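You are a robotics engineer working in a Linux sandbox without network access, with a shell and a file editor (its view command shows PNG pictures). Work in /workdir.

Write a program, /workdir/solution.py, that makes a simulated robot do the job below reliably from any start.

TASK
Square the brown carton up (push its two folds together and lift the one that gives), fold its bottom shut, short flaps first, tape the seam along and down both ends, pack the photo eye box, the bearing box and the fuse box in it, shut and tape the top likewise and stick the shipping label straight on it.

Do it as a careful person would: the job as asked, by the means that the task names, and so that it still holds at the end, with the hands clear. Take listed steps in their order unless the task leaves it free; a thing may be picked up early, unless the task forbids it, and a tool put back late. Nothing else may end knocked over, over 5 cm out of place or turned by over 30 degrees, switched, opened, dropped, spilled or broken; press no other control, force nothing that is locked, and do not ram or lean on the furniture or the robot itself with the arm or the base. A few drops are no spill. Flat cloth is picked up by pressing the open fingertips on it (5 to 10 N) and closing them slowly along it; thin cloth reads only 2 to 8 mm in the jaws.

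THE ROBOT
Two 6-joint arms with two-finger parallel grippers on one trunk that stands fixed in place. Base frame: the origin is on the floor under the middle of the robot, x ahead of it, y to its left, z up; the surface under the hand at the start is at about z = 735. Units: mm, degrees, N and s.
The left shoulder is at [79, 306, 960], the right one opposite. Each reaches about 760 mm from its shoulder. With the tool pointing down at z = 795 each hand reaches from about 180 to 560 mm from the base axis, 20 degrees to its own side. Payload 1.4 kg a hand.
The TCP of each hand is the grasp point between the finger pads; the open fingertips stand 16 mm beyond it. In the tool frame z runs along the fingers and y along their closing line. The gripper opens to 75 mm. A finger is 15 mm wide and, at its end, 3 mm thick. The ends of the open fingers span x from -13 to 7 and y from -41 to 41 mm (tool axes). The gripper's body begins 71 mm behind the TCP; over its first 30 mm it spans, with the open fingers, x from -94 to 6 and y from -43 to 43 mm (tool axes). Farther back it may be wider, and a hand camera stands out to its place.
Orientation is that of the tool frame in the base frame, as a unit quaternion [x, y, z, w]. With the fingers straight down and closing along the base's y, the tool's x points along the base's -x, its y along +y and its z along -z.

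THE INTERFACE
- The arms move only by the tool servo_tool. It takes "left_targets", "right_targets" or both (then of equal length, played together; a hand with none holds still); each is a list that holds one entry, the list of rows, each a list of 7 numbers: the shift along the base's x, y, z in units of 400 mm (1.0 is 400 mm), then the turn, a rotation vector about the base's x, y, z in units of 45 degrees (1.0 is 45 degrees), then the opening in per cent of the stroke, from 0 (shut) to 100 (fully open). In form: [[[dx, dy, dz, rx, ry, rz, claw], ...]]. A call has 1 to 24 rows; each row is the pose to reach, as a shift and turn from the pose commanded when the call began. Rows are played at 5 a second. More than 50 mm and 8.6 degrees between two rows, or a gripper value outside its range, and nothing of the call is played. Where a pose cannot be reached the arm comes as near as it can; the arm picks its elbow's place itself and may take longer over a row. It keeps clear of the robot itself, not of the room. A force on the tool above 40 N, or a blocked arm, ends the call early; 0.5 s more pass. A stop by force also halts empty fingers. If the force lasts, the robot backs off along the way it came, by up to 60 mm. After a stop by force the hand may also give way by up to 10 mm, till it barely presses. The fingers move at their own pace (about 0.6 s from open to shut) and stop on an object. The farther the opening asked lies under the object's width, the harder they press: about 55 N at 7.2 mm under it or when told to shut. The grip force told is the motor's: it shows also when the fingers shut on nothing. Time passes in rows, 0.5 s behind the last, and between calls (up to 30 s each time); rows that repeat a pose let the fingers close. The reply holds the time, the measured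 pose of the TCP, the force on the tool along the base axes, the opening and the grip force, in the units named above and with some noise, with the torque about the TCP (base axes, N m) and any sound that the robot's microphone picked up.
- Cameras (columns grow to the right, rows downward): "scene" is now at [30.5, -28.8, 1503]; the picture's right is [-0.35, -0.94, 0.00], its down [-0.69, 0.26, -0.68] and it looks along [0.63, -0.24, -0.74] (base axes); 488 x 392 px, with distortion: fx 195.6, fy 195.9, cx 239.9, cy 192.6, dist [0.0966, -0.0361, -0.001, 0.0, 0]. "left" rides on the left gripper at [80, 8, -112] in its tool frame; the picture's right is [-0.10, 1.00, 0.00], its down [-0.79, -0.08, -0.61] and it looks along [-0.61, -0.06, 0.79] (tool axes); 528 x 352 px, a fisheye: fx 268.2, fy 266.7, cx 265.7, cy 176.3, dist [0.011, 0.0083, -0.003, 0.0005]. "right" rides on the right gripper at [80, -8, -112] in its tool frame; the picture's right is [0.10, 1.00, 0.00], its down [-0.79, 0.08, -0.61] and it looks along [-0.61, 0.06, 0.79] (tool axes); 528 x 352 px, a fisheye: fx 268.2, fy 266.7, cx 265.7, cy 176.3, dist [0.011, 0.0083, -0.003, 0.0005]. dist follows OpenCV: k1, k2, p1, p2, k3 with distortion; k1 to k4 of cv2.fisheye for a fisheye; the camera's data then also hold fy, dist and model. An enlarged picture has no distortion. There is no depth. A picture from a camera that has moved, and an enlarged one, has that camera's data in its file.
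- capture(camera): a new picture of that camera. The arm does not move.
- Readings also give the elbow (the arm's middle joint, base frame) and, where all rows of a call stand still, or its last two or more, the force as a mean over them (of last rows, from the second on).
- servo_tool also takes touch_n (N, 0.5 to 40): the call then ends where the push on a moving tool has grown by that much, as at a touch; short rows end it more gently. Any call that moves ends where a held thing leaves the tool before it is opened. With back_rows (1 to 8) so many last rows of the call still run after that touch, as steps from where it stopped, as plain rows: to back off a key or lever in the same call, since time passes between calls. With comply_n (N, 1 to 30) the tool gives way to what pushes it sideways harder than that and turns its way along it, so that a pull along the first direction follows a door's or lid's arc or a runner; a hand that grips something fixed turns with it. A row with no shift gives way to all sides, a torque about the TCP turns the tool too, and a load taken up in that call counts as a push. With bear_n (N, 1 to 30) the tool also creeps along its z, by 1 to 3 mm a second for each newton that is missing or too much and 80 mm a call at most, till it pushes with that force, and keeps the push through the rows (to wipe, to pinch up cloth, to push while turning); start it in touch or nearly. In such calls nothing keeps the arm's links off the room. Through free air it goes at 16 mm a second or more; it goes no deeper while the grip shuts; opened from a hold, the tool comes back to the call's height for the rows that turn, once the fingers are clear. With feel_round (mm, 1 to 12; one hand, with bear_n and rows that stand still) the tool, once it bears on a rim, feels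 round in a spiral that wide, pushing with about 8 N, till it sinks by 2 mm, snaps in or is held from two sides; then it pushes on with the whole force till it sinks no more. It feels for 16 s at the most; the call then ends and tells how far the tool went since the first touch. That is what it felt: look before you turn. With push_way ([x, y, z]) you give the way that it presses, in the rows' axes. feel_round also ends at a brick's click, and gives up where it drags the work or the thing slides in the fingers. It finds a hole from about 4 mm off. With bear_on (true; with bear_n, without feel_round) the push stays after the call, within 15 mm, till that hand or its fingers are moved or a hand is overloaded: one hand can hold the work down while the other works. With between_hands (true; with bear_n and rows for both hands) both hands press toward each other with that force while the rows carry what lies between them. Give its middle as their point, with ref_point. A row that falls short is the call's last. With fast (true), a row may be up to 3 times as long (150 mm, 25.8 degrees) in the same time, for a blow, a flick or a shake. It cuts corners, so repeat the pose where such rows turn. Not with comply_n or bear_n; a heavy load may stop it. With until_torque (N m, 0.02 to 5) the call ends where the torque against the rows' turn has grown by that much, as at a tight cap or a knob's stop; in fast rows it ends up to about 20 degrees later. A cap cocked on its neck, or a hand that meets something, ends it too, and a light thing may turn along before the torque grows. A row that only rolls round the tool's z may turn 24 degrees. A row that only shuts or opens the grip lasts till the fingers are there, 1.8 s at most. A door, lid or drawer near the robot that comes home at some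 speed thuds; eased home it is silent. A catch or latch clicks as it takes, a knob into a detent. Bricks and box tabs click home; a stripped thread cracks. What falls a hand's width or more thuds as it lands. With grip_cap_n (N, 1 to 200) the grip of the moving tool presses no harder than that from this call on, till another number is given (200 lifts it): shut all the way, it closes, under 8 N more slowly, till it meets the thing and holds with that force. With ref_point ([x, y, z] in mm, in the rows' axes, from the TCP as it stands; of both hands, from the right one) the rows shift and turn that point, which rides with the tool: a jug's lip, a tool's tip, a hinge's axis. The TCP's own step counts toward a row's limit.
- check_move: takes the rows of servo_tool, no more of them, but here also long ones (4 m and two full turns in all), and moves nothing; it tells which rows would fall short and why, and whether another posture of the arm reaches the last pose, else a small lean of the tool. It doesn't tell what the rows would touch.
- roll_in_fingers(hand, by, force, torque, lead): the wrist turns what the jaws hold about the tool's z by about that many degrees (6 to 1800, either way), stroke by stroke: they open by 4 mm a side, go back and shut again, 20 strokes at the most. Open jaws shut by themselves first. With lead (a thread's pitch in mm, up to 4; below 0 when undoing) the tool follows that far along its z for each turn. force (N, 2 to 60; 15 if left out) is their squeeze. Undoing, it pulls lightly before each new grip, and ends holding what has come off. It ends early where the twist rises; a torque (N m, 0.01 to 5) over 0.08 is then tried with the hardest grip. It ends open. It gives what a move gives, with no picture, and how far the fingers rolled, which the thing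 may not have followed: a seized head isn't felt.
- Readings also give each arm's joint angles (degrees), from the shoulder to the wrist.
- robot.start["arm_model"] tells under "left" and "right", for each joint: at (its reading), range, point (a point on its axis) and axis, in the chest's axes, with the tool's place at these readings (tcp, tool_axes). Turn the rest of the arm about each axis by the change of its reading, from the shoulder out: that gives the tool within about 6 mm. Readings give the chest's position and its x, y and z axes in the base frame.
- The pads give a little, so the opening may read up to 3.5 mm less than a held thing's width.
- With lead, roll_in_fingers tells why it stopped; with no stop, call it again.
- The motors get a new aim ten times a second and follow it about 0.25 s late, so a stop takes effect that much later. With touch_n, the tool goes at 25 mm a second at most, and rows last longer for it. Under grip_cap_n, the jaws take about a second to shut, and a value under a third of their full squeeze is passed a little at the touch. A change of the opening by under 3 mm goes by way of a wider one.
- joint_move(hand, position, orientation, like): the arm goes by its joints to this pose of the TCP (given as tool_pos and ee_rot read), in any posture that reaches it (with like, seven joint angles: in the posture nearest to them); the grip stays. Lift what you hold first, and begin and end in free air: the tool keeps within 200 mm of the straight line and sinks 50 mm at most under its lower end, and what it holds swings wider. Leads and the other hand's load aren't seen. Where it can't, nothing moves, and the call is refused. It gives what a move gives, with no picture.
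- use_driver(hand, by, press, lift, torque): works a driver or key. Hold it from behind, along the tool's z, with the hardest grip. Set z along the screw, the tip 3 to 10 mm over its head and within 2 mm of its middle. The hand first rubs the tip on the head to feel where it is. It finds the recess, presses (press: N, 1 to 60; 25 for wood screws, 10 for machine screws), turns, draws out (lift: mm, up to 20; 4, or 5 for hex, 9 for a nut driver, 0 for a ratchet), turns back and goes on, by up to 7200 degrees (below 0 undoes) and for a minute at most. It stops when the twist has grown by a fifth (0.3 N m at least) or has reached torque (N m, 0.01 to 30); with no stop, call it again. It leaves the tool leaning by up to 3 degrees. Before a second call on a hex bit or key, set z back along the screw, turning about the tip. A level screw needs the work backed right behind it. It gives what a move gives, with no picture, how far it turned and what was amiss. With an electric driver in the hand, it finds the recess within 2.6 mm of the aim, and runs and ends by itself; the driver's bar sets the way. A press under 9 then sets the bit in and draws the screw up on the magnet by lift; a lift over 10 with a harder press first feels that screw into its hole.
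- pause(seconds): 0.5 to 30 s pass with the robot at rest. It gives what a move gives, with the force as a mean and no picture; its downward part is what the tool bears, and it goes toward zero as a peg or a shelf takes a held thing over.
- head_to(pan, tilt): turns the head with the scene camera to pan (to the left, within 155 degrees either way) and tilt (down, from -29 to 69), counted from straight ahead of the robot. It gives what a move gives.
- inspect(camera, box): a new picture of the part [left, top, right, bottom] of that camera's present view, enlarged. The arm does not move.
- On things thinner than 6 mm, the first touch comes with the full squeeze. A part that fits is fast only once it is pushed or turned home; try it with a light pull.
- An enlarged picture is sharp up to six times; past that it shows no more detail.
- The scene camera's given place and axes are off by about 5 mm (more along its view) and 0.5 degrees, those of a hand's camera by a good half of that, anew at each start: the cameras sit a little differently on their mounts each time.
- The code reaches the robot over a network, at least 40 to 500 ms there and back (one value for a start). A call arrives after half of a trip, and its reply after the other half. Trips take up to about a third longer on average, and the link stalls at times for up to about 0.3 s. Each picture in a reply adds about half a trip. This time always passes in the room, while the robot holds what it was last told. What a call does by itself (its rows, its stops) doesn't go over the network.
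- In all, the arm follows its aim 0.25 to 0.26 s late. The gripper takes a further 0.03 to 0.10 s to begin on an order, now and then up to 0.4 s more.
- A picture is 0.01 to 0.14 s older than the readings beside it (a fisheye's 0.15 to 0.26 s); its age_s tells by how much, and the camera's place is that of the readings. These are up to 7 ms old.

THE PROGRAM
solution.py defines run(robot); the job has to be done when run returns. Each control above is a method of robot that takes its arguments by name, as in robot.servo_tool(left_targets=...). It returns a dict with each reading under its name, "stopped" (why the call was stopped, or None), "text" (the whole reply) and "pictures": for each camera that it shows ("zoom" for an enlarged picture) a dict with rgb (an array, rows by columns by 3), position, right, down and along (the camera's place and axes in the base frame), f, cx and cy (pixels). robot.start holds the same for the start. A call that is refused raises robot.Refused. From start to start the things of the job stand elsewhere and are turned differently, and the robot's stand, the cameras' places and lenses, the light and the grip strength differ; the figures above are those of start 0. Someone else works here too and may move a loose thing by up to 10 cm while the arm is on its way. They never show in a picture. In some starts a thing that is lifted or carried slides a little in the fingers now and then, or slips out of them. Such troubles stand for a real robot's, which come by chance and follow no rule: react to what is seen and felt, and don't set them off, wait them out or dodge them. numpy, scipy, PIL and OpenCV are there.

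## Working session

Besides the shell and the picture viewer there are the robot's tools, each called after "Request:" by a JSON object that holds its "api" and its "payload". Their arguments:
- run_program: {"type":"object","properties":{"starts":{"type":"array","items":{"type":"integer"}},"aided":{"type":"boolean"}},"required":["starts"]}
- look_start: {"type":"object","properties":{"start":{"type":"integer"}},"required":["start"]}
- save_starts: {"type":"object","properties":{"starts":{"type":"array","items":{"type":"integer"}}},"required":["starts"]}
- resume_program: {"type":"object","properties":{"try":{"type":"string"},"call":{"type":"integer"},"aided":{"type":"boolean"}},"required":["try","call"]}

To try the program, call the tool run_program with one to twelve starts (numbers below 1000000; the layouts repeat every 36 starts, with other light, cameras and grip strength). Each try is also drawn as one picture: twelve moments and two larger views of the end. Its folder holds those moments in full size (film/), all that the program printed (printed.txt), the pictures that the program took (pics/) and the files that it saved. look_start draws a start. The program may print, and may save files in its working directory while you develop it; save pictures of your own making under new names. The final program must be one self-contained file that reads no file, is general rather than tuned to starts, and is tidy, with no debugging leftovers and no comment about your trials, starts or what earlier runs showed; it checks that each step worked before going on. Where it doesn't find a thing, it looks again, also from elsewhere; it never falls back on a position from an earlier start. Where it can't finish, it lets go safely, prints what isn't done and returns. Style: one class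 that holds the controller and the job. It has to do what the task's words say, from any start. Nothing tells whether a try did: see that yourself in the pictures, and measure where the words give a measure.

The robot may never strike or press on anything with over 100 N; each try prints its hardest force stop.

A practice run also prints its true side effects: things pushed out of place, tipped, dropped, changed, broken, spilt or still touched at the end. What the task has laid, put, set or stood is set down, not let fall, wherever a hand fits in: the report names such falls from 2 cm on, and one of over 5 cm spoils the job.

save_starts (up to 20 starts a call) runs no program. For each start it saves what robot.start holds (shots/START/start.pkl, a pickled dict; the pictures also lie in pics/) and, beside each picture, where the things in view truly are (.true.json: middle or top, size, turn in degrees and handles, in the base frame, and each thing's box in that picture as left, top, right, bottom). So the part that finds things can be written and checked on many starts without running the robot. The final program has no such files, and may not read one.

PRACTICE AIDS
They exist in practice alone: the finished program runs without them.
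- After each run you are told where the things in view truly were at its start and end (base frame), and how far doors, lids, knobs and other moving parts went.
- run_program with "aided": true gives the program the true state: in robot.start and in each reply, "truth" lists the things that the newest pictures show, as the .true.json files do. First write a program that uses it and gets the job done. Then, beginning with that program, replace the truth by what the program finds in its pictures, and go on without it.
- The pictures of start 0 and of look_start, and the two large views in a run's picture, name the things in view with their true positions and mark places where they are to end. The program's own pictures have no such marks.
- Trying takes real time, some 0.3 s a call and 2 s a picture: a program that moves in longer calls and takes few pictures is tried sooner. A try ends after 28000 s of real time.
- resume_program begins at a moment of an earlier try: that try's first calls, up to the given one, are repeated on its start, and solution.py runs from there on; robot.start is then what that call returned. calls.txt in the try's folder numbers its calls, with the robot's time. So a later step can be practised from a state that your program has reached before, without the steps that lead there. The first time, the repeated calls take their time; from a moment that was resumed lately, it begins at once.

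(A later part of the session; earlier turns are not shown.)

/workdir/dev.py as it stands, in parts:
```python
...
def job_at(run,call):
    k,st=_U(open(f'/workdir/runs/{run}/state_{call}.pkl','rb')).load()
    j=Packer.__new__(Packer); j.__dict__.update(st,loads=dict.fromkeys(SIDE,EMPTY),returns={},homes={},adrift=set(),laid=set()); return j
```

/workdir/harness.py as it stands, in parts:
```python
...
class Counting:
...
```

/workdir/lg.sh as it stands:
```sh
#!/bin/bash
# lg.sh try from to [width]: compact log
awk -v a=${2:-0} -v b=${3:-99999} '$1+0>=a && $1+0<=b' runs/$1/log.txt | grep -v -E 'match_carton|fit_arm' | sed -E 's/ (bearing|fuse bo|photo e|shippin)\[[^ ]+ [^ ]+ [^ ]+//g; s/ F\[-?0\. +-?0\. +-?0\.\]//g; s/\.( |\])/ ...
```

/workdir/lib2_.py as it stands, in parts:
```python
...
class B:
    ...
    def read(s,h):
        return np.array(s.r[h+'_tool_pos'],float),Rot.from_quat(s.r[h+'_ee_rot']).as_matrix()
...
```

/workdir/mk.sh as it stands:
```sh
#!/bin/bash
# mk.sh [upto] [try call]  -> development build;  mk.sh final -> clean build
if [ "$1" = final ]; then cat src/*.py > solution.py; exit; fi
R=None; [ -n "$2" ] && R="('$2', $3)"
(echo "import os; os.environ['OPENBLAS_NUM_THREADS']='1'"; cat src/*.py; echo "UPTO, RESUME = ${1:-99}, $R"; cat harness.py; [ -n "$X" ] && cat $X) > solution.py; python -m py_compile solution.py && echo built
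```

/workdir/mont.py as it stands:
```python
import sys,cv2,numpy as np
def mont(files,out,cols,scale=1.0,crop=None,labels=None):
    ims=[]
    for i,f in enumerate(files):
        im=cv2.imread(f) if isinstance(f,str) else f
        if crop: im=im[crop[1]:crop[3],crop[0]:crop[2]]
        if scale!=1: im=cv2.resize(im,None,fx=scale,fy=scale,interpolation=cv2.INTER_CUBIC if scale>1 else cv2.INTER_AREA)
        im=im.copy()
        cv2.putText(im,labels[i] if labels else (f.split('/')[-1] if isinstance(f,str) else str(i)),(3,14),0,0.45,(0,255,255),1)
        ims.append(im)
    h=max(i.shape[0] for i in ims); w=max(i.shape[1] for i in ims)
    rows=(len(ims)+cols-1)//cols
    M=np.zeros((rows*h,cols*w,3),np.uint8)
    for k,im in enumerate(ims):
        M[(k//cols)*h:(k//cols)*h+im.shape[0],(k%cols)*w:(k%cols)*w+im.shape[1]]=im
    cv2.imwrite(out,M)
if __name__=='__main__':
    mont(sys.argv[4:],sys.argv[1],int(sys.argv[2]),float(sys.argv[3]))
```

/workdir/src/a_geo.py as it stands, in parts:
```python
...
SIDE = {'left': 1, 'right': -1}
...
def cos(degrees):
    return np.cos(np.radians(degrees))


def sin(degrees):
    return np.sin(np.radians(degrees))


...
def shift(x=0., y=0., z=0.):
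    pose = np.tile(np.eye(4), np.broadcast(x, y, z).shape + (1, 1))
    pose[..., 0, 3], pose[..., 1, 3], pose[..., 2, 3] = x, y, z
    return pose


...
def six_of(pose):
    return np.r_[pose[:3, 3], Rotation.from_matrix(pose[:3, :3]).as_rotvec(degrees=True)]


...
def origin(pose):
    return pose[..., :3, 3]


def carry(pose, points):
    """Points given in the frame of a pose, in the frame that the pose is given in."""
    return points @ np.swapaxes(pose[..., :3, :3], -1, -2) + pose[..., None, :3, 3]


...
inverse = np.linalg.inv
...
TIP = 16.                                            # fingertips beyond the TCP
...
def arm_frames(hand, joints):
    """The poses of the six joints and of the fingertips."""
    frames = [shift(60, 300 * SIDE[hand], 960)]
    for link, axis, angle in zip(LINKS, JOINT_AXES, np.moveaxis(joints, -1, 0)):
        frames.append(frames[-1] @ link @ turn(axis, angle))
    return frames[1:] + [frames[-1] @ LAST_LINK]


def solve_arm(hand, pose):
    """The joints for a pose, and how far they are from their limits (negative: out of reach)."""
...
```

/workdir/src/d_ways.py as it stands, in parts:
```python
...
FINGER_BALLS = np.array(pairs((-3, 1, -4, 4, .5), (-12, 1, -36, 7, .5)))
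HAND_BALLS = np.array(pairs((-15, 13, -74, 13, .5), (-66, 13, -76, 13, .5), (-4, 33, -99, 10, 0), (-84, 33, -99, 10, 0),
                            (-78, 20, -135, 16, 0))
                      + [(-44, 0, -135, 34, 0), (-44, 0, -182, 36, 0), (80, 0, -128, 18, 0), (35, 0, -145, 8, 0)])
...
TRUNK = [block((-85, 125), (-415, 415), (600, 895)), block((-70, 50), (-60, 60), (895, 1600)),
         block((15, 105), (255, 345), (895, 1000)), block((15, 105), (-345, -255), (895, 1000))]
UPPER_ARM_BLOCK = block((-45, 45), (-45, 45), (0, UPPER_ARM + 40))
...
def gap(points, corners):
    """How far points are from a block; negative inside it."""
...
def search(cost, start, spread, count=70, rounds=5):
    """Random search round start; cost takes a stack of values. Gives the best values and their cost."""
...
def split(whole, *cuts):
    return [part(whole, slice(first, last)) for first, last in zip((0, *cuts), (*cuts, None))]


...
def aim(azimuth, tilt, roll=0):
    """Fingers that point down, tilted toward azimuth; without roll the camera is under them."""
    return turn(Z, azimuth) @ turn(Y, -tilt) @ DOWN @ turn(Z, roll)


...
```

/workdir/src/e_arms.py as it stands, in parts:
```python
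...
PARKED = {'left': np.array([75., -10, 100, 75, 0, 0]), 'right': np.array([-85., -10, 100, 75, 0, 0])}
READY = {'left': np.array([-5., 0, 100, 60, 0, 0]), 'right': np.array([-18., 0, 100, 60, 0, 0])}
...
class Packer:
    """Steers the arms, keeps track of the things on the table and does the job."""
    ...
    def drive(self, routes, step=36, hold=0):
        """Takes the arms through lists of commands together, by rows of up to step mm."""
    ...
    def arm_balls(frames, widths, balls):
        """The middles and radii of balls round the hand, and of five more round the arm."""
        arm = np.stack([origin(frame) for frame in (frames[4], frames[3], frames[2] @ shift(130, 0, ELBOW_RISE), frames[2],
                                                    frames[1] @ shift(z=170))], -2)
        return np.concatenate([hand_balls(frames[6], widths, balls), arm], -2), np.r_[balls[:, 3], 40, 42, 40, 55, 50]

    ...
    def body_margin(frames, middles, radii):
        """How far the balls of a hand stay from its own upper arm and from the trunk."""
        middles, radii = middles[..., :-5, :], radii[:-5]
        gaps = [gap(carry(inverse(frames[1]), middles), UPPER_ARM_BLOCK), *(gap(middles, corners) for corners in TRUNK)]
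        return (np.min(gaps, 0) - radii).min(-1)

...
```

```bash
cd /workdir && f() { echo "-- $1"; ./lg.sh 042_start$1 $2 $3 150 | sed -E 's/ (Bw|bbf|btf|lbf|fbf)=.*//; s/brown c/c/' | awk '{$2="";$3="";print}' | sed -E 's/ +/ /g' | tr '\n' ';' | cut -c1-${4:-2200}; echo; }; f 25 237 284; f 19 335 468 4500; f 27 295 313
```

```text
-- 25
237 measure: 0 [359.9 -27 7.6];237 ==== 10 pack the photo eye box;238 measure: 0 [359.9 -27 7.6];239 refind: photo eye box [279 222.9 68.4] true ([289.0, 222.0, 754.0], 68.0, 0);241 l [285 238 837] e[1 -0 1] w70;243 confirm: [0.5 -0.2 -0.5];244 l [286 238 757] e[1 -1 1] w70;245 l [286 238 757] e[1 -1 0] w48;246 l [286 238 837] e[-1 -0 -2] w48;248 l [372 6 783] e[2 -3 3] w48;249 l [372 6 769] e[2 -3 2] F[0 0 -2] w48;250 l [372 6 769] e[2 -2 0] w56;251 l [364 -17 974] e[-1 -1 -3] w56;251 ==== 11 pack the bearing box;253 measure: 0 [359.8 -26.9 7.6];254 refind: bearing box [428.9 255.7 65.2] true ([439.0, 254.0, 750.0], 65.0, 0);256 l [432 263 829] e[-2 -0 2] w75;258 confirm: [-0.1 1.1 0.2];259 l [432 264 749] e[0 -2 2] w75;260 l [432 264 749] e[-1 -2 -1] w54;261 l [432 264 829] e[-1 -0 -7] w54;263 l [338 -61 777] e[4 1 3] w54;264 l [338 -61 763] e[8 -5 7] F[0 0 -2] w54;265 l [338 -61 763] e[4 -4 6] w62;266 l [335 -34 963] e[-1 -2 -3] w62;266 ==== 12 pack the fuse box;268 measure: 0 [361.1 -27.5 5.8];269 refind: fuse box [384.5 181.7 157.5] true ([394.0, 181.0, 748.0], -23.0, 0);271 l [399 176 825] e[0 1 2] w62;273 confirm: [-1.9 -0.3 -0.1];274 l [397 175 745] e[2 1 0] w62;275 l [397 175 745] e[2 1 -0] w39;276 l [397 175 825] e[-0 1 -0] w39;279 l [414 -53 770] e[5 -6 13] w39;280 l [414 -53 756] e[7 -8 22] F[0 0 -2] w39;281 l [407 -54 756] e[5 -5 19] F[0 0 -2] w39;282 l [421 -51 756] e[1 -4 17] F[0 0 -2] w39;283 l [421 -51 756] e[-2 -2 4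] w48;284 l [419 -30 956] e[1 2 -0] w48;284 ==== 13 fold the short flaps of the top;

-- 19
335 r [438 -121 967] e[1 0 -1] w56;335 ==== 11 pack the bearing box;337 measure: 0 [447.4 -130.6 -1.8];338 refind: bearing box [587.7 285.5 113.9] true ([590.0, 278.0, 750.0], -66.0, 0);339 refind: bearing box [587.7 285.5 113.9] true ([590.0, 278.0, 750.0], -66.0, 0);341 l [588 285 829] e[-1 -1 2] w75;343 confirm: [-2.7 7.8 -0.1];344 l [585 293 749] e[2 0 4] w75;345 l [585 293 749] e[0 -0 2] w54;346 l [585 293 829] e[-5 -1 -10] w54;348 l [412 84 759] e[-4 2 -3] w54;349 l [412 84 749] e[1 -1 5] F[0 0 -2] w54;350 l [412 84 749] e[1 -1 3] w70;351 l [412 84 819] e[-2 1 -1] w70;351 shift_box: bearing box [411.9 83.6 337.9];353 measure: 0 [447.5 -130.7 -1.8];354 refind: bearing box [418.2 81.9 -23.3] true ([421.0, 76.0, 750.0], -23.0, 0);357 r [404 88 829] e[0 1 2] w75;359 confirm: [-3.3 1.3 -0.2];360 r [400 90 749] e[3 1 5] w75;361 r [400 90 749] e[1 0 2] w0;361 let_go RuntimeError: the bearing box is not in the fingers;362 l [370 282 1042] e[-0 -0 1] w75;363 r [402 90 811] e[-1 -1 -5] w12;366 ==== 11 pack the bearing box;367 measure: 0 [447.4 -130.7 -1.8];374 refind: bearing box [404.7 173.1 66.7] true ([407.0, 166.0, 750.0], -23.0, 0);376 refind: bearing box [404.7 173.1 66.6] true ([407.0, 166.0, 750.0], -23.0, 0);378 l [405 173 829] e[1 1 3] w75;380 confirm: [-1.1 -0.2 0.4];381 l [404 173 749] e[1 -0 3] w75;382 l [404 173 749] e[-1 0 1] w54;383 l [404 173 829] e[-4 2 -5] w54;385 l [411 83 759] e[-1 0 0] w54;386 l [411 83 749] e[-3 1 2] F[0 0 -2] w54;387 l [411 83 749] e[1 -1 2] w70;388 l [411 83 819] e[-1 1 -2] w70;388 shift_box: bearing box [410.8 82.7 -22.3];390 measure: 0 [447.3 -130.6 -1.8];391 refind: bearing box [409.9 84.6 -22.9] true ([413.0, 78.0, 750.0], -22.0, 0);394 r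 [395 91 829] e[1 -1 0] w75;396 confirm: [-4.4 1.5 0.6];397 r [391 92 749] e[1 1 4] w75;398 r [391 92 749] e[0 -1 -0] w54;399 STOP servo_tool stopped in row 8 (right hand): the held thing left the tool; the commanded pose is now the [5, 0, 0, 100, 60, 90, 0] [54,;401 let_go RuntimeError: stopped in row 8 (right hand): the held thing left the tool; the commanded pose is now the measured one;402 l [372 281 1045] e[-0 -0 -0] w75;403 r [395 93 892] e[0 1 1] w12;406 ==== 11 pack the bearing box;407 measure: 0 [447.3 -130.6 -1.8];409 r [447 -131 965] e[0 -1 1] w0;411 seen_inside: False;417 refind: bearing box [389.1 89.5 61.3] true ([392.0, 83.0, 750.0], -28.0, 0);421 r [375 97 829] e[1 0 0] w75;423 confirm: [-4.6 2.1 0.1];424 r [370 99 749] e[1 -0 2] w75;425 r [370 99 749] e[0 -2 -1] w54;426 r [370 99 829] e[-1 -3 -9] w54;429 r [428 -161 777] e[8 5 4] w54;430 r [428 -161 763] e[12 6 16] F[0 0 -2] w54;431 r [420 -160 763] e[17 6 14] F[0 0 -2] w54;432 r [436 -161 763] e[11 6 15] F[0 0 -2] w54;433 r [436 -161 763] e[13 5 14] w62;434 r [430 -140 970] e[0 -0 -2] w62;434 ==== 12 pack the fuse box;436 measure: 0 [448.2 -129.9 -1.8];437 refind: fuse box [513.2 148.3 86.2] true ([516.0, 142.0, 748.0], 86.0, 0);438 refind: fuse box [513.2 148.2 85.8] true ([516.0, 142.0, 748.0], 86.0, 0);440 l [513 148 825] e[0 2 2] w62;442 confirm: [-2.5 -0.7 -0.4];443 l [511 148 745] e[2 1 3] w62;444 l [511 148 745] e[0 1 1] w39;445 l [511 148 825] e[-1 0 -2] w39;447 l [410 112 755] e[1 -2 4] w39;448 l [410 112 745] e[1 0 2] F[0 0 -2] w39;449 l [410 112 745] e[0 0 1] w56;450 l [410 112 815] e[-1 1 -4] w56;450 shift_box: fuse box [410.4 111.7 47.5];452 measure: 0 [447.9 -129.9 -1.8];453 refind: fuse box [411.7 113.1 47.9] true ([415.0, 106.0, 748.0], 48.0, 0);456 r [422 125 825] e[-1 0 2] w62;458 confirm: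 [-4.9 -2.3 0.4];459 r [418 123 745] e[1 2 4] w62;460 r [418 123 745] e[1 0 2] w39;461 r [418 123 825] e[1 0 -3] w39;463 r [497 -162 770] e[5 0 14] w39;464 r [497 -162 756] e[8 -1 23] F[0 0 -2] w39;465 r [490 -163 756] e[10 -1 21] F[0 0 -2] w39;466 r [504 -162 756] e[2 1 18] F[0 0 -2] w39;467 r [504 -162 756] e[1 -0 8] w48;468 r [505 -140 956] e[0 0 -3] w48;468 ==== 13 fold the short flaps of the top;

-- 27
295 l [285 -136 963] e[-0 -0 -3] w62;295 ==== 12 pack the fuse box;297 measure: 0 [303.1 -130.6 2.6];298 refind: fuse box [329.3 74.4 160.9] true ([335.0, 65.0, 748.0], -19.0, 0);301 r [344 69 825] e[1 -1 3] w62;303 confirm: [-7.8 2.8 0.3];304 r [337 72 745] e[0 0 3] w62;305 r [337 72 745] e[-0 -1 2] w40;306 r [337 72 825] e[1 -1 -2] w40;307 STOP servo_tool stopped in row 13 (right hand): the held thing left the tool; the commanded pose is now th [5, 0, 0, 100, 60, 90, 0] [59,;307 heard thud;309 let_go RuntimeError: stopped in row 13 (right hand): the held thing left the tool; the commanded pose is now the measured one;310 l [368 283 1048] e[0 1 0] w74;311 r [396 81 1064] e[-0 -0 -0] w12;313 ==== 12 pack the fuse box;
```

```bash
cd /workdir && cat > t5.py <<'E'
import glob,re,numpy as np
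np.set_printoptions(precision=1,suppress=True)
V=lambda s: np.array(s.split(),float)
for f in sorted(glob.glob('runs/04[02]_start*/log.txt')):
    L=open(f).read().split('\n'); conf=None; last={}
    for i,l in enumerate(L):
        m=re.search(r'refind: (\w[\w ]+) \[([^\]]+)\]',l)
        if m:
            if m[1] in last:
                p,c,p0,h=last.pop(m[1]); q=V(m[2]); 
                def loc(v,yaw): a=np.radians(yaw); return np.array([v[0]*np.cos(a)+v[1]*np.sin(a),-v[0]*np.sin(a)+v[1]*np.cos(a)])
                print(f[5:17],m[1][:5],h,p0.round(),'conf',loc(c,p0[2]),'err',loc(q-p,p[2]),'dyaw %.0f'%((p[2]-p0[2]+180)%360-180))
            cur=V(m[2])
        m=re.search(r'confirm: \[([^\]]+)\]',l)
        if m: conf=V(m[1]); h=re.search(r'follow: (\w)',L[i+1]); h=h and h[1]
        m=re.search(r'shift_box: (\w[\w ]+) \[([^\]]+)\]',l)
        if m and conf is not None: last[m[1]]=(V(m[2]),conf,cur,h); conf=None
E
python t5.py
```

```text
040_start25/ photo l [327.  -7.  87.] conf [-0.9  0.8] err [-0.8  0.1] dyaw -28
040_start25/ beari l [426.  -8.   9.] conf [-0.9 -1.2] err [-1.7  4.4] dyaw 56
040_start3/l photo l [316.   6.  90.] conf [-3.9  0.9] err [-4.5  0.8] dyaw -119
040_start3/l beari l [404.  -1.  42.] conf [-2.6 -0.6] err [ 0.8 -0.9] dyaw -26
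040_start3/l fuse  l [548.  24.  92.] conf [2.5 0. ] err [-0.6 -0.9] dyaw -78
042_start12/ photo l [407.  99.  81.] conf [ 0.7 -0.4] err [-0.4 -3.9] dyaw -105
042_start12/ photo l [686. 273. -24.] conf [-11.8   2.5] err [15.8 -0.7] dyaw 6
042_start12/ beari l [503.  68.  27.] conf [-2.   0.3] err [-1.6 -2.4] dyaw -65
042_start12/ beari l [603. 345. -38.] conf [-1.3 -3.3] err [-2.2  1.3] dyaw 22
042_start16/ beari r [ 520. -131.   -6.] conf [0.9 2.4] err [-4.4  4.7] dyaw 129
042_start16/ photo l [232. -91. 116.] conf [ 0.4 -0.3] err [-2.7  2.9] dyaw -60
042_start16/ beari l [316.  68. 124.] conf [-1.5  0.1] err [-6.3  0.3] dyaw -137
042_start16/ fuse  l [408. 123.  28.] conf [ 2.1 -1.1] err [-4.2 -1.7] dyaw -62
042_start19/ photo l [408. 188.  29.] conf [-4.5  0.6] err [1.4 1.9] dyaw -57
042_start19/ beari l [588. 286. 114.] conf [ 8.2 -0.7] err [6.5 0.8] dyaw -136
042_start19/ beari l [405. 173.  67.] conf [-0.6  0.9] err [-1.6  1.4] dyaw -89
042_start19/ fuse  l [513. 148.  86.] conf [-0.9  2.4] err [ 1.9 -0. ] dyaw -38
042_start25/ photo l [263.  -4.  88.] conf [-2.3  1.3] err [-2.5  2.2] dyaw -20
042_start25/ beari l [426.  -9.   9.] conf [-0.5 -1.1] err [-2.9  3.2] dyaw 57
042_start27/ photo l [353. -30.  31.] conf [-1.3  1.4] err [ 2.2 -2.6] dyaw 40
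042_start27/ beari r [ 596. -164.   58.] conf [2.1 1.4] err [ 5.1 -3.7] dyaw 12
042_start3/l beari l [406.  -3.  42.] conf [-0.6  0.7] err [-0.9  1.3] dyaw -4
042_start3/l fuse  l [549.  24.  92.] conf [2.  1.5] err [12.1 -1.7] dyaw -46
042_start30/ photo l [396. 132.  -2.] conf [-0.8  0.1] err [1.1 2.6] dyaw 42
042_start30/ fuse  l [509.  38.  77.] conf [-1.2  0.1] err [-1.   1.9] dyaw -82
042_start30/ fuse  l [656. 285.  -5.] conf [-8.2  1.3] err [9.  0.8] dyaw -58
042_start4/l photo l [454. -30. 130.] conf [0.8 1.8] err [-1.2  0.5] dyaw -87
042_start8/l photo l [260.  51. 159.] conf [1.5 0.4] err [4.6 0. ] dyaw 174
042_start8/l fuse  l [456. 108.   5.] conf [-2.4  0.4] err [2.6 0.7] dyaw 54
```

```bash
cd /workdir && f() { echo "-- $1"; ./lg.sh 042_start$1 $2 $3 ${5:-150} | sed -E 's/brown c/c/' | awk '{$2="";$3="";print}' | sed -E 's/ +/ /g' | tr '\n' ';' | cut -c1-${4:-2200}; echo; }; f 3 302 353 3500; f 3 416 426; f 25 220 236; f 27 102 121
```

```text
-- 3
302 measure: 0 [428.3 -143.3 -84 ] Bw=92 bbf=90 c[502, -141, 787]y-84t90 fbf=90 ltf=92 lw=88 rbf=90 rtf=90 rw=88;302 ==== 14 fold the long flaps and tape the seam of the top;303 measure: 0 [428.2 -143.3 -84 ] Bw=92 bbf=90 c[502, -141, 787]y-84t90 fbf=90 ltf=92 lw=88 rbf=90 rtf=90 rw=88;305 refind: tape gun [519.7 -667.4 11.8] true ([216.0, -137.0, 1079.0], -4.0, 92);305 gun grip [-34.7 -18 -14.3] tilt 40;305 drag [428.2 -143.3 -84 ] -> [449.4 -148.8 -0.7];307 r [358 -206 881] e[0 1 2] w30;308 r [358 -206 881] e[-1 -0 0] w3;309 r [503 -226 881] e[2 6 -2] F[1 1 0] w3;310 r [503 -226 881] e[0 1 -2] w30;311 r [503 -226 941] e[-2 0 -8] w30;313 measure: 0 [453.7 -139 -2.6] Bw=92 bbf=90 c[454, -71, 787]y-3t90 lbf=90 ltf=92 lw=88 rbf=90 rtf=90 rw=88;313 drag [453.7 -139 -2.6] -> [443.3 -130.6 1.8];315 r [450 -216 881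] e[-1 2 2] w30;316 r [450 -216 881] e[0 -0 1] w3;317 r [446 -207 881] e[2 1 1] F[-1 1 0] w3;318 r [446 -207 881] e[-0 -1 -1] w30;319 r [446 -207 941] e[-1 -2 -3] w30;321 measure: 0 [448.6 -130 -0.1] Bw=92 bbf=90 c[445, -62, 787]y0t90 lbf=90 ltf=92 lw=88 rtf=90 rw=88;321 drag [448.6 -130 -0.1] -> [508.1 -174.8 -13.8];323 r [448 -207 881] e[-0 -0 3] w30;324 r [448 -207 881] e[-1 -1 -1] w3;325 r [490 -249 881] e[-0 -1 -2] F[1 -1 0] w3;326 r [490 -249 881] e[-1 -0 -1] w30;327 r [490 -249 941] e[-1 -1 -4] w30;329 measure: 0 [506.9 -171.9 -13 ] Bw=92 bbf=90 c[522, -107, 787]y-13t90 lbf=90 ltf=92 lw=88 rbf=90 rtf=90 rw=88;329 plan left cost 8.1 option 0;331 l [527 -86 895] e[-0 1 4] w0 | r [487 -258 895] e[0 -1 3] w0;333 l [512 -151 846] e[0 1 -5] F[-0 -0 -7] w0 | r [502 -193 846] e[-1 -2 -4] F[0 0 -7] w0;336 l [463 -162 844] e[-3 6 2] F[0 0 -15] w41;337 r [489 -248 923] e[-0 -0 -4] w0;337 gun grip [-34.7 -18 -14.3] tilt 40;339 r [490 -694 850] e[-1 1 -1] w52;341 confirm: [-3.6 -3.1 -0.5];342 r [486 -696 750] e[0 -1 4] w52;343 r [486 -696 750] e[0 1 5] w22;344 r [486 -696 850] e[1 -0 -1] w22;344 plan right cost 16.3 option 0;346 roll_tape in hand [1.6 1 -4.8 0.5 1.9 0.3] 0.60 est [516.5 -670.5 860.3] true ([521.0, -678.0, 860.0], 6) q [-47.9 59.4 48 47.9 29.9 -56.8;349 r [635 -187 970] e[-2 1 7] w22;350 r [635 -187 970] e[-2 1 7] w22;351 r [635 -187 964] e[-1 1 4] w22;351 trim: [-0.1 -0.4 -6.5] left [0.4 0.3 -2.7];352 r [621 -184 1003] e[3 0 2] F[-6 1 0] w22 | l [463 -162 844] e[-1 8 1] F[5 -1 -15] w41;353 roll: roller [125 -0 89] e[7 3 2] turn [0 -1 0] Bw=92 bbf=90 c[522, -107, 787]y-13t90 btf=90 fbf=90 ftf=90 lbf=90 ltf=92 lw=88 rtf=9;353 let_go RuntimeError: the tape does not run;

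-- 3
416 ==== 14 fold the long flaps and tape the seam of the top;417 measure: 3 [374 -152 6.6] Bw=93 bbf=90 c[363, -85, 787]y6t90 btf=53 fbf=90 ftf=53 lbf=90 ltf=92 lw=87 rtf=90 rw=87;419 refind: tape gun [538 -680.8 5.8] true ([571.0, -133.0, 971.0], 21.0, 95);419 gun grip [-34.7 -18 -14.3] tilt 40;419 shove [374 -152 6.6] -> [406.1 16.8 11.6];422 l [363 -56 789] e[-1 1 0] w48 | r [385 -248 789] e[2 -4 4] w48;423 l [365 -73 789] e[-1 1 1] F[1 -7 0] w48 | r [383 -231 789] e[2 -1 6] F[-1 7 0] w48;424 STOP servo_tool stopped in row 12 (right hand): the force on the tool passed its limit at 40 N (the readin [35, 28, 0, 151, -58, 67, -46];426 let_go RuntimeError: stopped in row 12 (right hand): the force on the tool passed its limit at 40 N;

-- 25
220 measure: 0 [364.4 -21.8 9.6] Bw=92 bbf=90 c[357, 57, 849]y-79t93 fbf=90 lbf=92 rw=88;220 ==== 8 set it upright;221 measure: 0 [364.4 -22 9.5] Bw=92 bbf=90 c[357, 57, 849]y-79t93 fbf=90 rbf=92 rw=88;224 l [348 73 848] e[1 -1 0] w48 | r [380 -117 848] e[1 -0 1] w48;225 l [351 56 848] e[-1 2 1] F[1 -7 1] w48 | r [378 -100 848] e[2 -4 0] F[-1 7 1] w48;227 l [351 56 789] e[-3 3 6] F[1 -7 1] w48 | r [378 -100 789] e[-1 -2 7] F[-1 7 1] w48;228 l [343 105 859] e[0 -1 -1] w48 | r [386 -149 859] e[0 -1 -4] w48;231 measure: 1 [386.7 -26.1 7.8] Bw=92 c[355, 50, 787]y8t90 fbf=90 ftf=2 rbf=90 rw=88;231 let_go RuntimeError: the carton did not turn over;232 l [370 273 1047] e[-3 -0 1] w60;233 r [357 -404 1049] e[1 0 -1] w60;235 ==== 8 set it upright;236 measure: 1 [360 -26.8 7.7] Bw=92 c[355, 50, 787]y8t90 fbf=90 ftf=2 lw=88 rw=88;236 ==== 9 bring it within reach;

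-- 27
102 r [278 187 819] e[-1 -1 -5] w70;102 shift_box: bearing box [278.2 187.1 70.9];102 ==== 3 square the carton up;105 measure_corner: 2.2 [429 -263.6 -119 ] Bw=178 c[432, -274, 737]y-119t0 lw=2;105 slide [429 -263.6 -119 ] -> [316 -193.2 -88.3];109 REACH left hand out of reach, approached as far as the arm can: row 1 (row 1: the arm would meet the robot's body; short by 5.0 mm and 1.0;109 l [283 -191 794] e[5 -8 -49] w0 | r [353 -346 794] e[19 -5 -47] w0;113 measure: 0 [331.1 -191.1 -94.7] Bw=178 c[335, -201, 737]y-95t0 lw=2;113 slide [331.1 -191.1 -94.7] -> [316.7 -197.6 -88.7];115 STOP servo_tool stopped in row 4 (right hand): the force on the tool passed its limit at 47 N (the reading [58, 46, 0, 81, 34, 87, -5] [-2;117 let_go RuntimeError: stopped in row 4 (right hand): the force on the tool passed its limit at 47 N;118 l [307 -104 844] e[1 1 -4] w12;119 r [328 -406 809] e[-2 2 -3] w12;121 ==== 3 square the carton up;
```

```bash
cd /workdir && grep -h REACH runs/042_start*/log.txt | grep -v 'other arm' | cut -c1-420; sed -n 104,118p runs/042_start27/calls.txt | tr '\n' ';'; echo; awk '$1>=228 && $1<=236' runs/042_start25/log.txt | grep match | cut -c1-100; grep -h STOP runs/042_start{3,27}/log.txt | cut -c1-250; head -9 runs/042_start3/log.txt | cut -c1-100; head -9 runs/042_start27/log.txt | cut -c1-100
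```

```text
 109  206   15 REACH  left hand out of reach, approached as far as the arm can: row 1 (row 1: the arm would meet the robot's body; short by 5.0 mm and 1.0 degrees) right_tool_pos: [370.6, -372.3, 772.7] right_ee_rot: [-0.521, 0.829, 0.011, 0.204] right_ft_force: [2.8, -3.3, 4.5] r[71, 52, 0, 96, -7, 97, -66] [-15, 19, 0, 136, 9, 72, -77]
 149  349   38 REACH right hand out of reach, approached as far as the arm can: row 6 (row 6: the arm would meet the robot's body; short by 12.0 mm and 3.0 degrees) left joints allow a turn about the tool's z of: [0.0, -190.0] right joints allow a turn about the tool's z of: [60.0[53, 41, 0, 148, -82, 76, -67] [-58, 44, 0, 130, 49, 29, -24]
104 185.5 s servo_tool;105 185.6 s inspect;106 197.5 s servo_tool;107 200.2 s servo_tool;108 205.7 s servo_tool;109 206.5 s servo_tool;110 207.4 s joint_move;111 213.0 s servo_tool;112 215.6 s servo_tool;113 215.7 s inspect;114 228.0 s servo_tool;115 229.3 s servo_tool;116 230.1 s joint_move;117 230.9 s joint_move;118 233.0 s servo_tool;
 231  560   41 match_carton [359.9 -26.8   7.6  -2.9] 0.52
 231  560   41 match_carton [386.7 -26.1   7.8  -1.9] 0.52
 236  567   41 match_carton [387.1 -26.    7.9  -2.2] 0.55
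 236  567   41 match_carton [360.  -26.8   7.7  -2.9] 0.56
 424 1096   66 STOP servo_tool stopped in row 12 (right hand): the force on the tool passed its limit at 40 N (the readin [35, 28, 0, 151, -58, 67, -46] [-1, 49, 0, 114, 6, 30, 69]
 115  229   22 STOP servo_tool stopped in row 4 (right hand): the force on the tool passed its limit at 47 N (the reading [58, 46, 0, 81, 34, 87, -5] [-23, 14, 0, 145, 2, 107, 68]
 161  382   40 STOP servo_tool stopped in row 20 (right hand): the held thing left the tool; the commanded pose is now th [45, 50, 0, 56, 60, 79, 30] [-10, -7, 0, 133, 36, 77, 10]
 307  768   68 STOP servo_tool stopped in row 13 (right hand): the held thing left the tool; the commanded pose is now th [5, 0, 0, 100, 60, 90, 0] [59, 15, 0, 76, 41, 128, 66]
   0    0    0 ==== 0 find the things
  12    6    2 survey: edges 288.0 330.0
      tape gun [ 520.7 -658.2   13.4] true None
      fuse box [549.   24.3  91.7] true ([547.0, 15.0, 748.0], 91.0, 0)
      label [639.5 -25.1  -1.8] true ([638.0, -34.0, 810.0], -92.0, 0)
      leaflet [ 860. -406.   12.] true None
      photo eye box [316.    6.2  90.5] true ([314.0, -3.0, 754.0], -90.0, 0)
      carton [ 488.  -213.2  -78.6] true ([487.0, -222.0, 737.0], -78.0, 0)
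      bearing box [406.1  -3.3  41.8] true ([404.0, -13.0, 750.0], -138.0, 0)
   0    0    0 ==== 0 find the things
  12    5    3 survey: edges 188.0 276.0
      label [458.8  11.    3.7] true ([463.0, 0.0, 810.0], -87.0, 0)
      tape gun [ 409.7 -646.9   -2.2] true ([411.0, -658.0, 764.0], -3.0, 0)
      leaflet [ 720. -470.    8.] true None
      carton [ 428.7 -263.3 -119. ] true ([432.0, -274.0, 737.0], -119.0, 0)
      bearing box [ 596.2 -164.    58.9] true ([600.0, -176.0, 750.0], -123.0, 0)
      fuse box [329.2  74.4 160.9] true ([335.0, 65.0, 748.0], -19.0, 0)
      photo eye box [352.8 -30.2  31.2] true ([357.0, -40.0, 754.0], 31.0, 0)
```

```bash
cd /workdir && python3 mont.py v/m.png 3 0.8 $(ls runs/042_start27/film/* | sed -n '2,4p;11,13p'); ls runs/042_start27/film/
```

```text
00_0s.png
01_48s.png
02_88s.png
03_151s.png
04_256s.png
05_368s.png
06_573s.png
07_747s.png
08_809s.png
09_862s.png
10_888s.png
11_921s.png
```

```bash
cd /workdir && cat > t5.py <<'E'
from dev import *
j=job_at('042_start27',102)
for hand,a in (('left',[71,52,0,96,-7,97,-66]),('right',[-15,19,0,136,9,72,-77]),('right',[-58,44,0,130,49,29,-24]),('left',[53,41,0,148,-82,76,-67]),('left',[35,28,0,151,-58,67,-46]),('right',[-1,49,0,114,6,30,69])):
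  for s in ((-1,-1,1),(1,1,1),(1,-1,-1),(-1,1,-1)):
    if (s[0]==1)!=(hand=='right'): continue
    q=np.array([s[0]*a[0],a[1],a[3],a[4],s[1]*(a[5]-90),s[2]*a[6]],float)
    fr=arm_frames(hand,q); m,r=j.arm_balls(fr,np.array(0.),np.vstack([FINGER_BALLS,HAND_BALLS]))
    g=np.array([gap(carry(inverse(fr[1]),m),UPPER_ARM_BLOCK),*(gap(m,c) for c in TRUNK)])-r
    g[0,-3:]=999; g[3:,-1]=999
    k=np.unravel_index(g.argmin(),g.shape)
    print(hand,s,origin(fr[6]@shift(z=-16)).round(),'dir',fr[6][:3,2].round(2),'body %.0f'%j.body_margin(fr,m,r),'all %.0f'%g.min(),k,m[k[1]].round(),len(m))
E
python t5.py; ./lg.sh 042_start27 145 153 150
```

```text
left (-1, -1, 1) [ 180. -232.  753.] dir [ 0.1 -0.6 -0.8] body -52 all -52 (np.int64(1), np.int64(16)) [  91. -156.  826.] 23
left (-1, 1, -1) [ 293. -193.  753.] dir [ 0.3 -0.6 -0.8] body 45 all 33 (np.int64(2), np.int64(21)) [ 134.   84. 1123.] 23
right (1, 1, 1) [ 340. -470.  800.] dir [ 0.2 -0.4 -0.9] body 157 all 126 (np.int64(0), np.int64(19)) [ 315. -368. 1013.] 23
right (1, -1, -1) [ 388. -292.  800.] dir [ 0.3  0.2 -0.9] body 175 all 126 (np.int64(0), np.int64(19)) [ 315. -368. 1013.] 23
right (1, 1, 1) [  16. -521.  838.] dir [-0.9 -0.2 -0.3] body 51 all 51 (np.int64(1), np.int64(8)) [  92. -476.  854.] 23
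right (1, -1, -1) [ 278. -358.  838.] dir [ 0.6  0.7 -0.3] body 56 all 56 (np.int64(0), np.int64(16)) [ 210. -404.  949.] 23
left (-1, -1, 1) [328. -54. 820.] dir [ 0.8 -0.6 -0.3] body 48 all 23 (np.int64(1), np.int64(19)) [189. 129. 908.] 23
left (-1, 1, -1) [326. -55. 820.] dir [ 0.4 -0.9 -0.3] body 71 all 23 (np.int64(1), np.int64(19)) [189. 129. 908.] 23
left (-1, -1, 1) [406. 101. 800.] dir [ 0.9 -0.1 -0.5] body 123 all 77 (np.int64(1), np.int64(19)) [231. 181. 949.] 23
left (-1, 1, -1) [365.  43. 800.] dir [ 0.4 -0.8 -0.5] body 122 all 77 (np.int64(1), np.int64(19)) [231. 181. 949.] 23
right (1, 1, 1) [ 427. -430.  724.] dir [ 0.1 -0.9 -0.5] body 231 all 145 (np.int64(1), np.int64(22)) [ 208. -303. 1072.] 23
right (1, -1, -1) [ 432. -183.  724.] dir [ 0.1  0.9 -0.5] body 231 all 145 (np.int64(1), np.int64(22)) [ 208. -303. 1072.] 23
 145 338 37 measure_corner: 91.9 [306.1 -190.5 -96.7] Bw=88 brown c[308, -199, 737]y-97t0 ltf=6 lw=92 rw=92
 145 338 37 ==== 4 stand it bottom up
 146 338 37 measure: 0 [306.2 -190.3 -97 ] Bw=88 brown c[308, -199, 737]y-97t0 ltf=6 lw=92 rw=92
 149 349 38 REACH right hand out of reach, approached as far as the arm can: row 6 (row 6: the arm would meet the robot's body; short by 12.0 mm and 3
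 149 349 38 l [322 -60 813] e[0 1 2] w48 | r [290 -321 813] e[-1 -8 11] w48
 150 352 38 l [320 -77 813] e[2 1 2] F[-1 -7 1] w48 | r [292 -304 813] e[-3 -7 8] F[1 7 1] w48
 152 359 38 l [400 -76 861] e[0 -1 3] F[-2 -7 1] w48 | r [346 -299 861] e[-1 -5 17] F[2 7 1] w48
 153 362 38 l [412 -29 931] e[-2 -2 -2] w48 | r [335 -346 931] e[-1 -6 10] w48
```

```bash
cd /workdir && cat > x_body.py <<'E'
def run(robot):
    global C
    C = Counting(robot, 0); job = Packer(C); rnd = np.random.default_rng(int(abs(robot.start['left_tool_pos'][0] * 10 + robot.start['right_tool_pos'][1] * 77)))
    out = []
    for hand in SIDE:
        job.drive({h: np.r_[READY[h] if h == hand else PARKED[h] + (SIDE[h] * 30, 0, 0, 0, 0, 0), 0][None] for h in SIDE})
        n = 60000
        poses = shift(rnd.uniform(130, 480, n), rnd.uniform(-450, 450, n), rnd.uniform(740, 1090, n)) @ aim(rnd.uniform(0, 360, n), rnd.uniform(0, 90, n), rnd.uniform(0, 360, n))
        q, room = solve_arm(hand, poses); q = q[room > 3]
        fr = arm_frames(hand, q); m, r = job.arm_balls(fr, np.zeros(len(q)), np.vstack([FINGER_BALLS, HAND_BALLS]))
        g = np.array([gap(carry(inverse(fr[1]), m), UPPER_ARM_BLOCK), *(gap(m, c) for c in TRUNK)]) - r
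        g[0, :, -3:] = 999; g[3:, :, -1] = 999
        g = g.min((0, 2)); q = q[(g > -15) & (g < 60)][:220]
        for goal in q:
            path = job.command[hand][:6] + (goal - job.command[hand][:6]) * np.r_[0, 1 - np.linspace(1, 0, 17)[1:] ** 1.5][:, None]
            start, *P = arm_frames(hand, path)[-1] @ shift(z=-TIP)
            rows = [[*((origin(p) - origin(start)) / 400).tolist(), *(six_of(p @ inverse(start))[3:] / 45).tolist(), 0.] for p in P]
            try: t = robot.check_move(**{hand + '_targets': [rows]})['text']
            except robot.Refused as e: t = 'REFUSED ' + str(e)
            out.append((hand, path[1:], t))
    pickle.dump(out, open('body.pkl', 'wb'))
E
X=x_body.py ./mk.sh
```

```text
built
```

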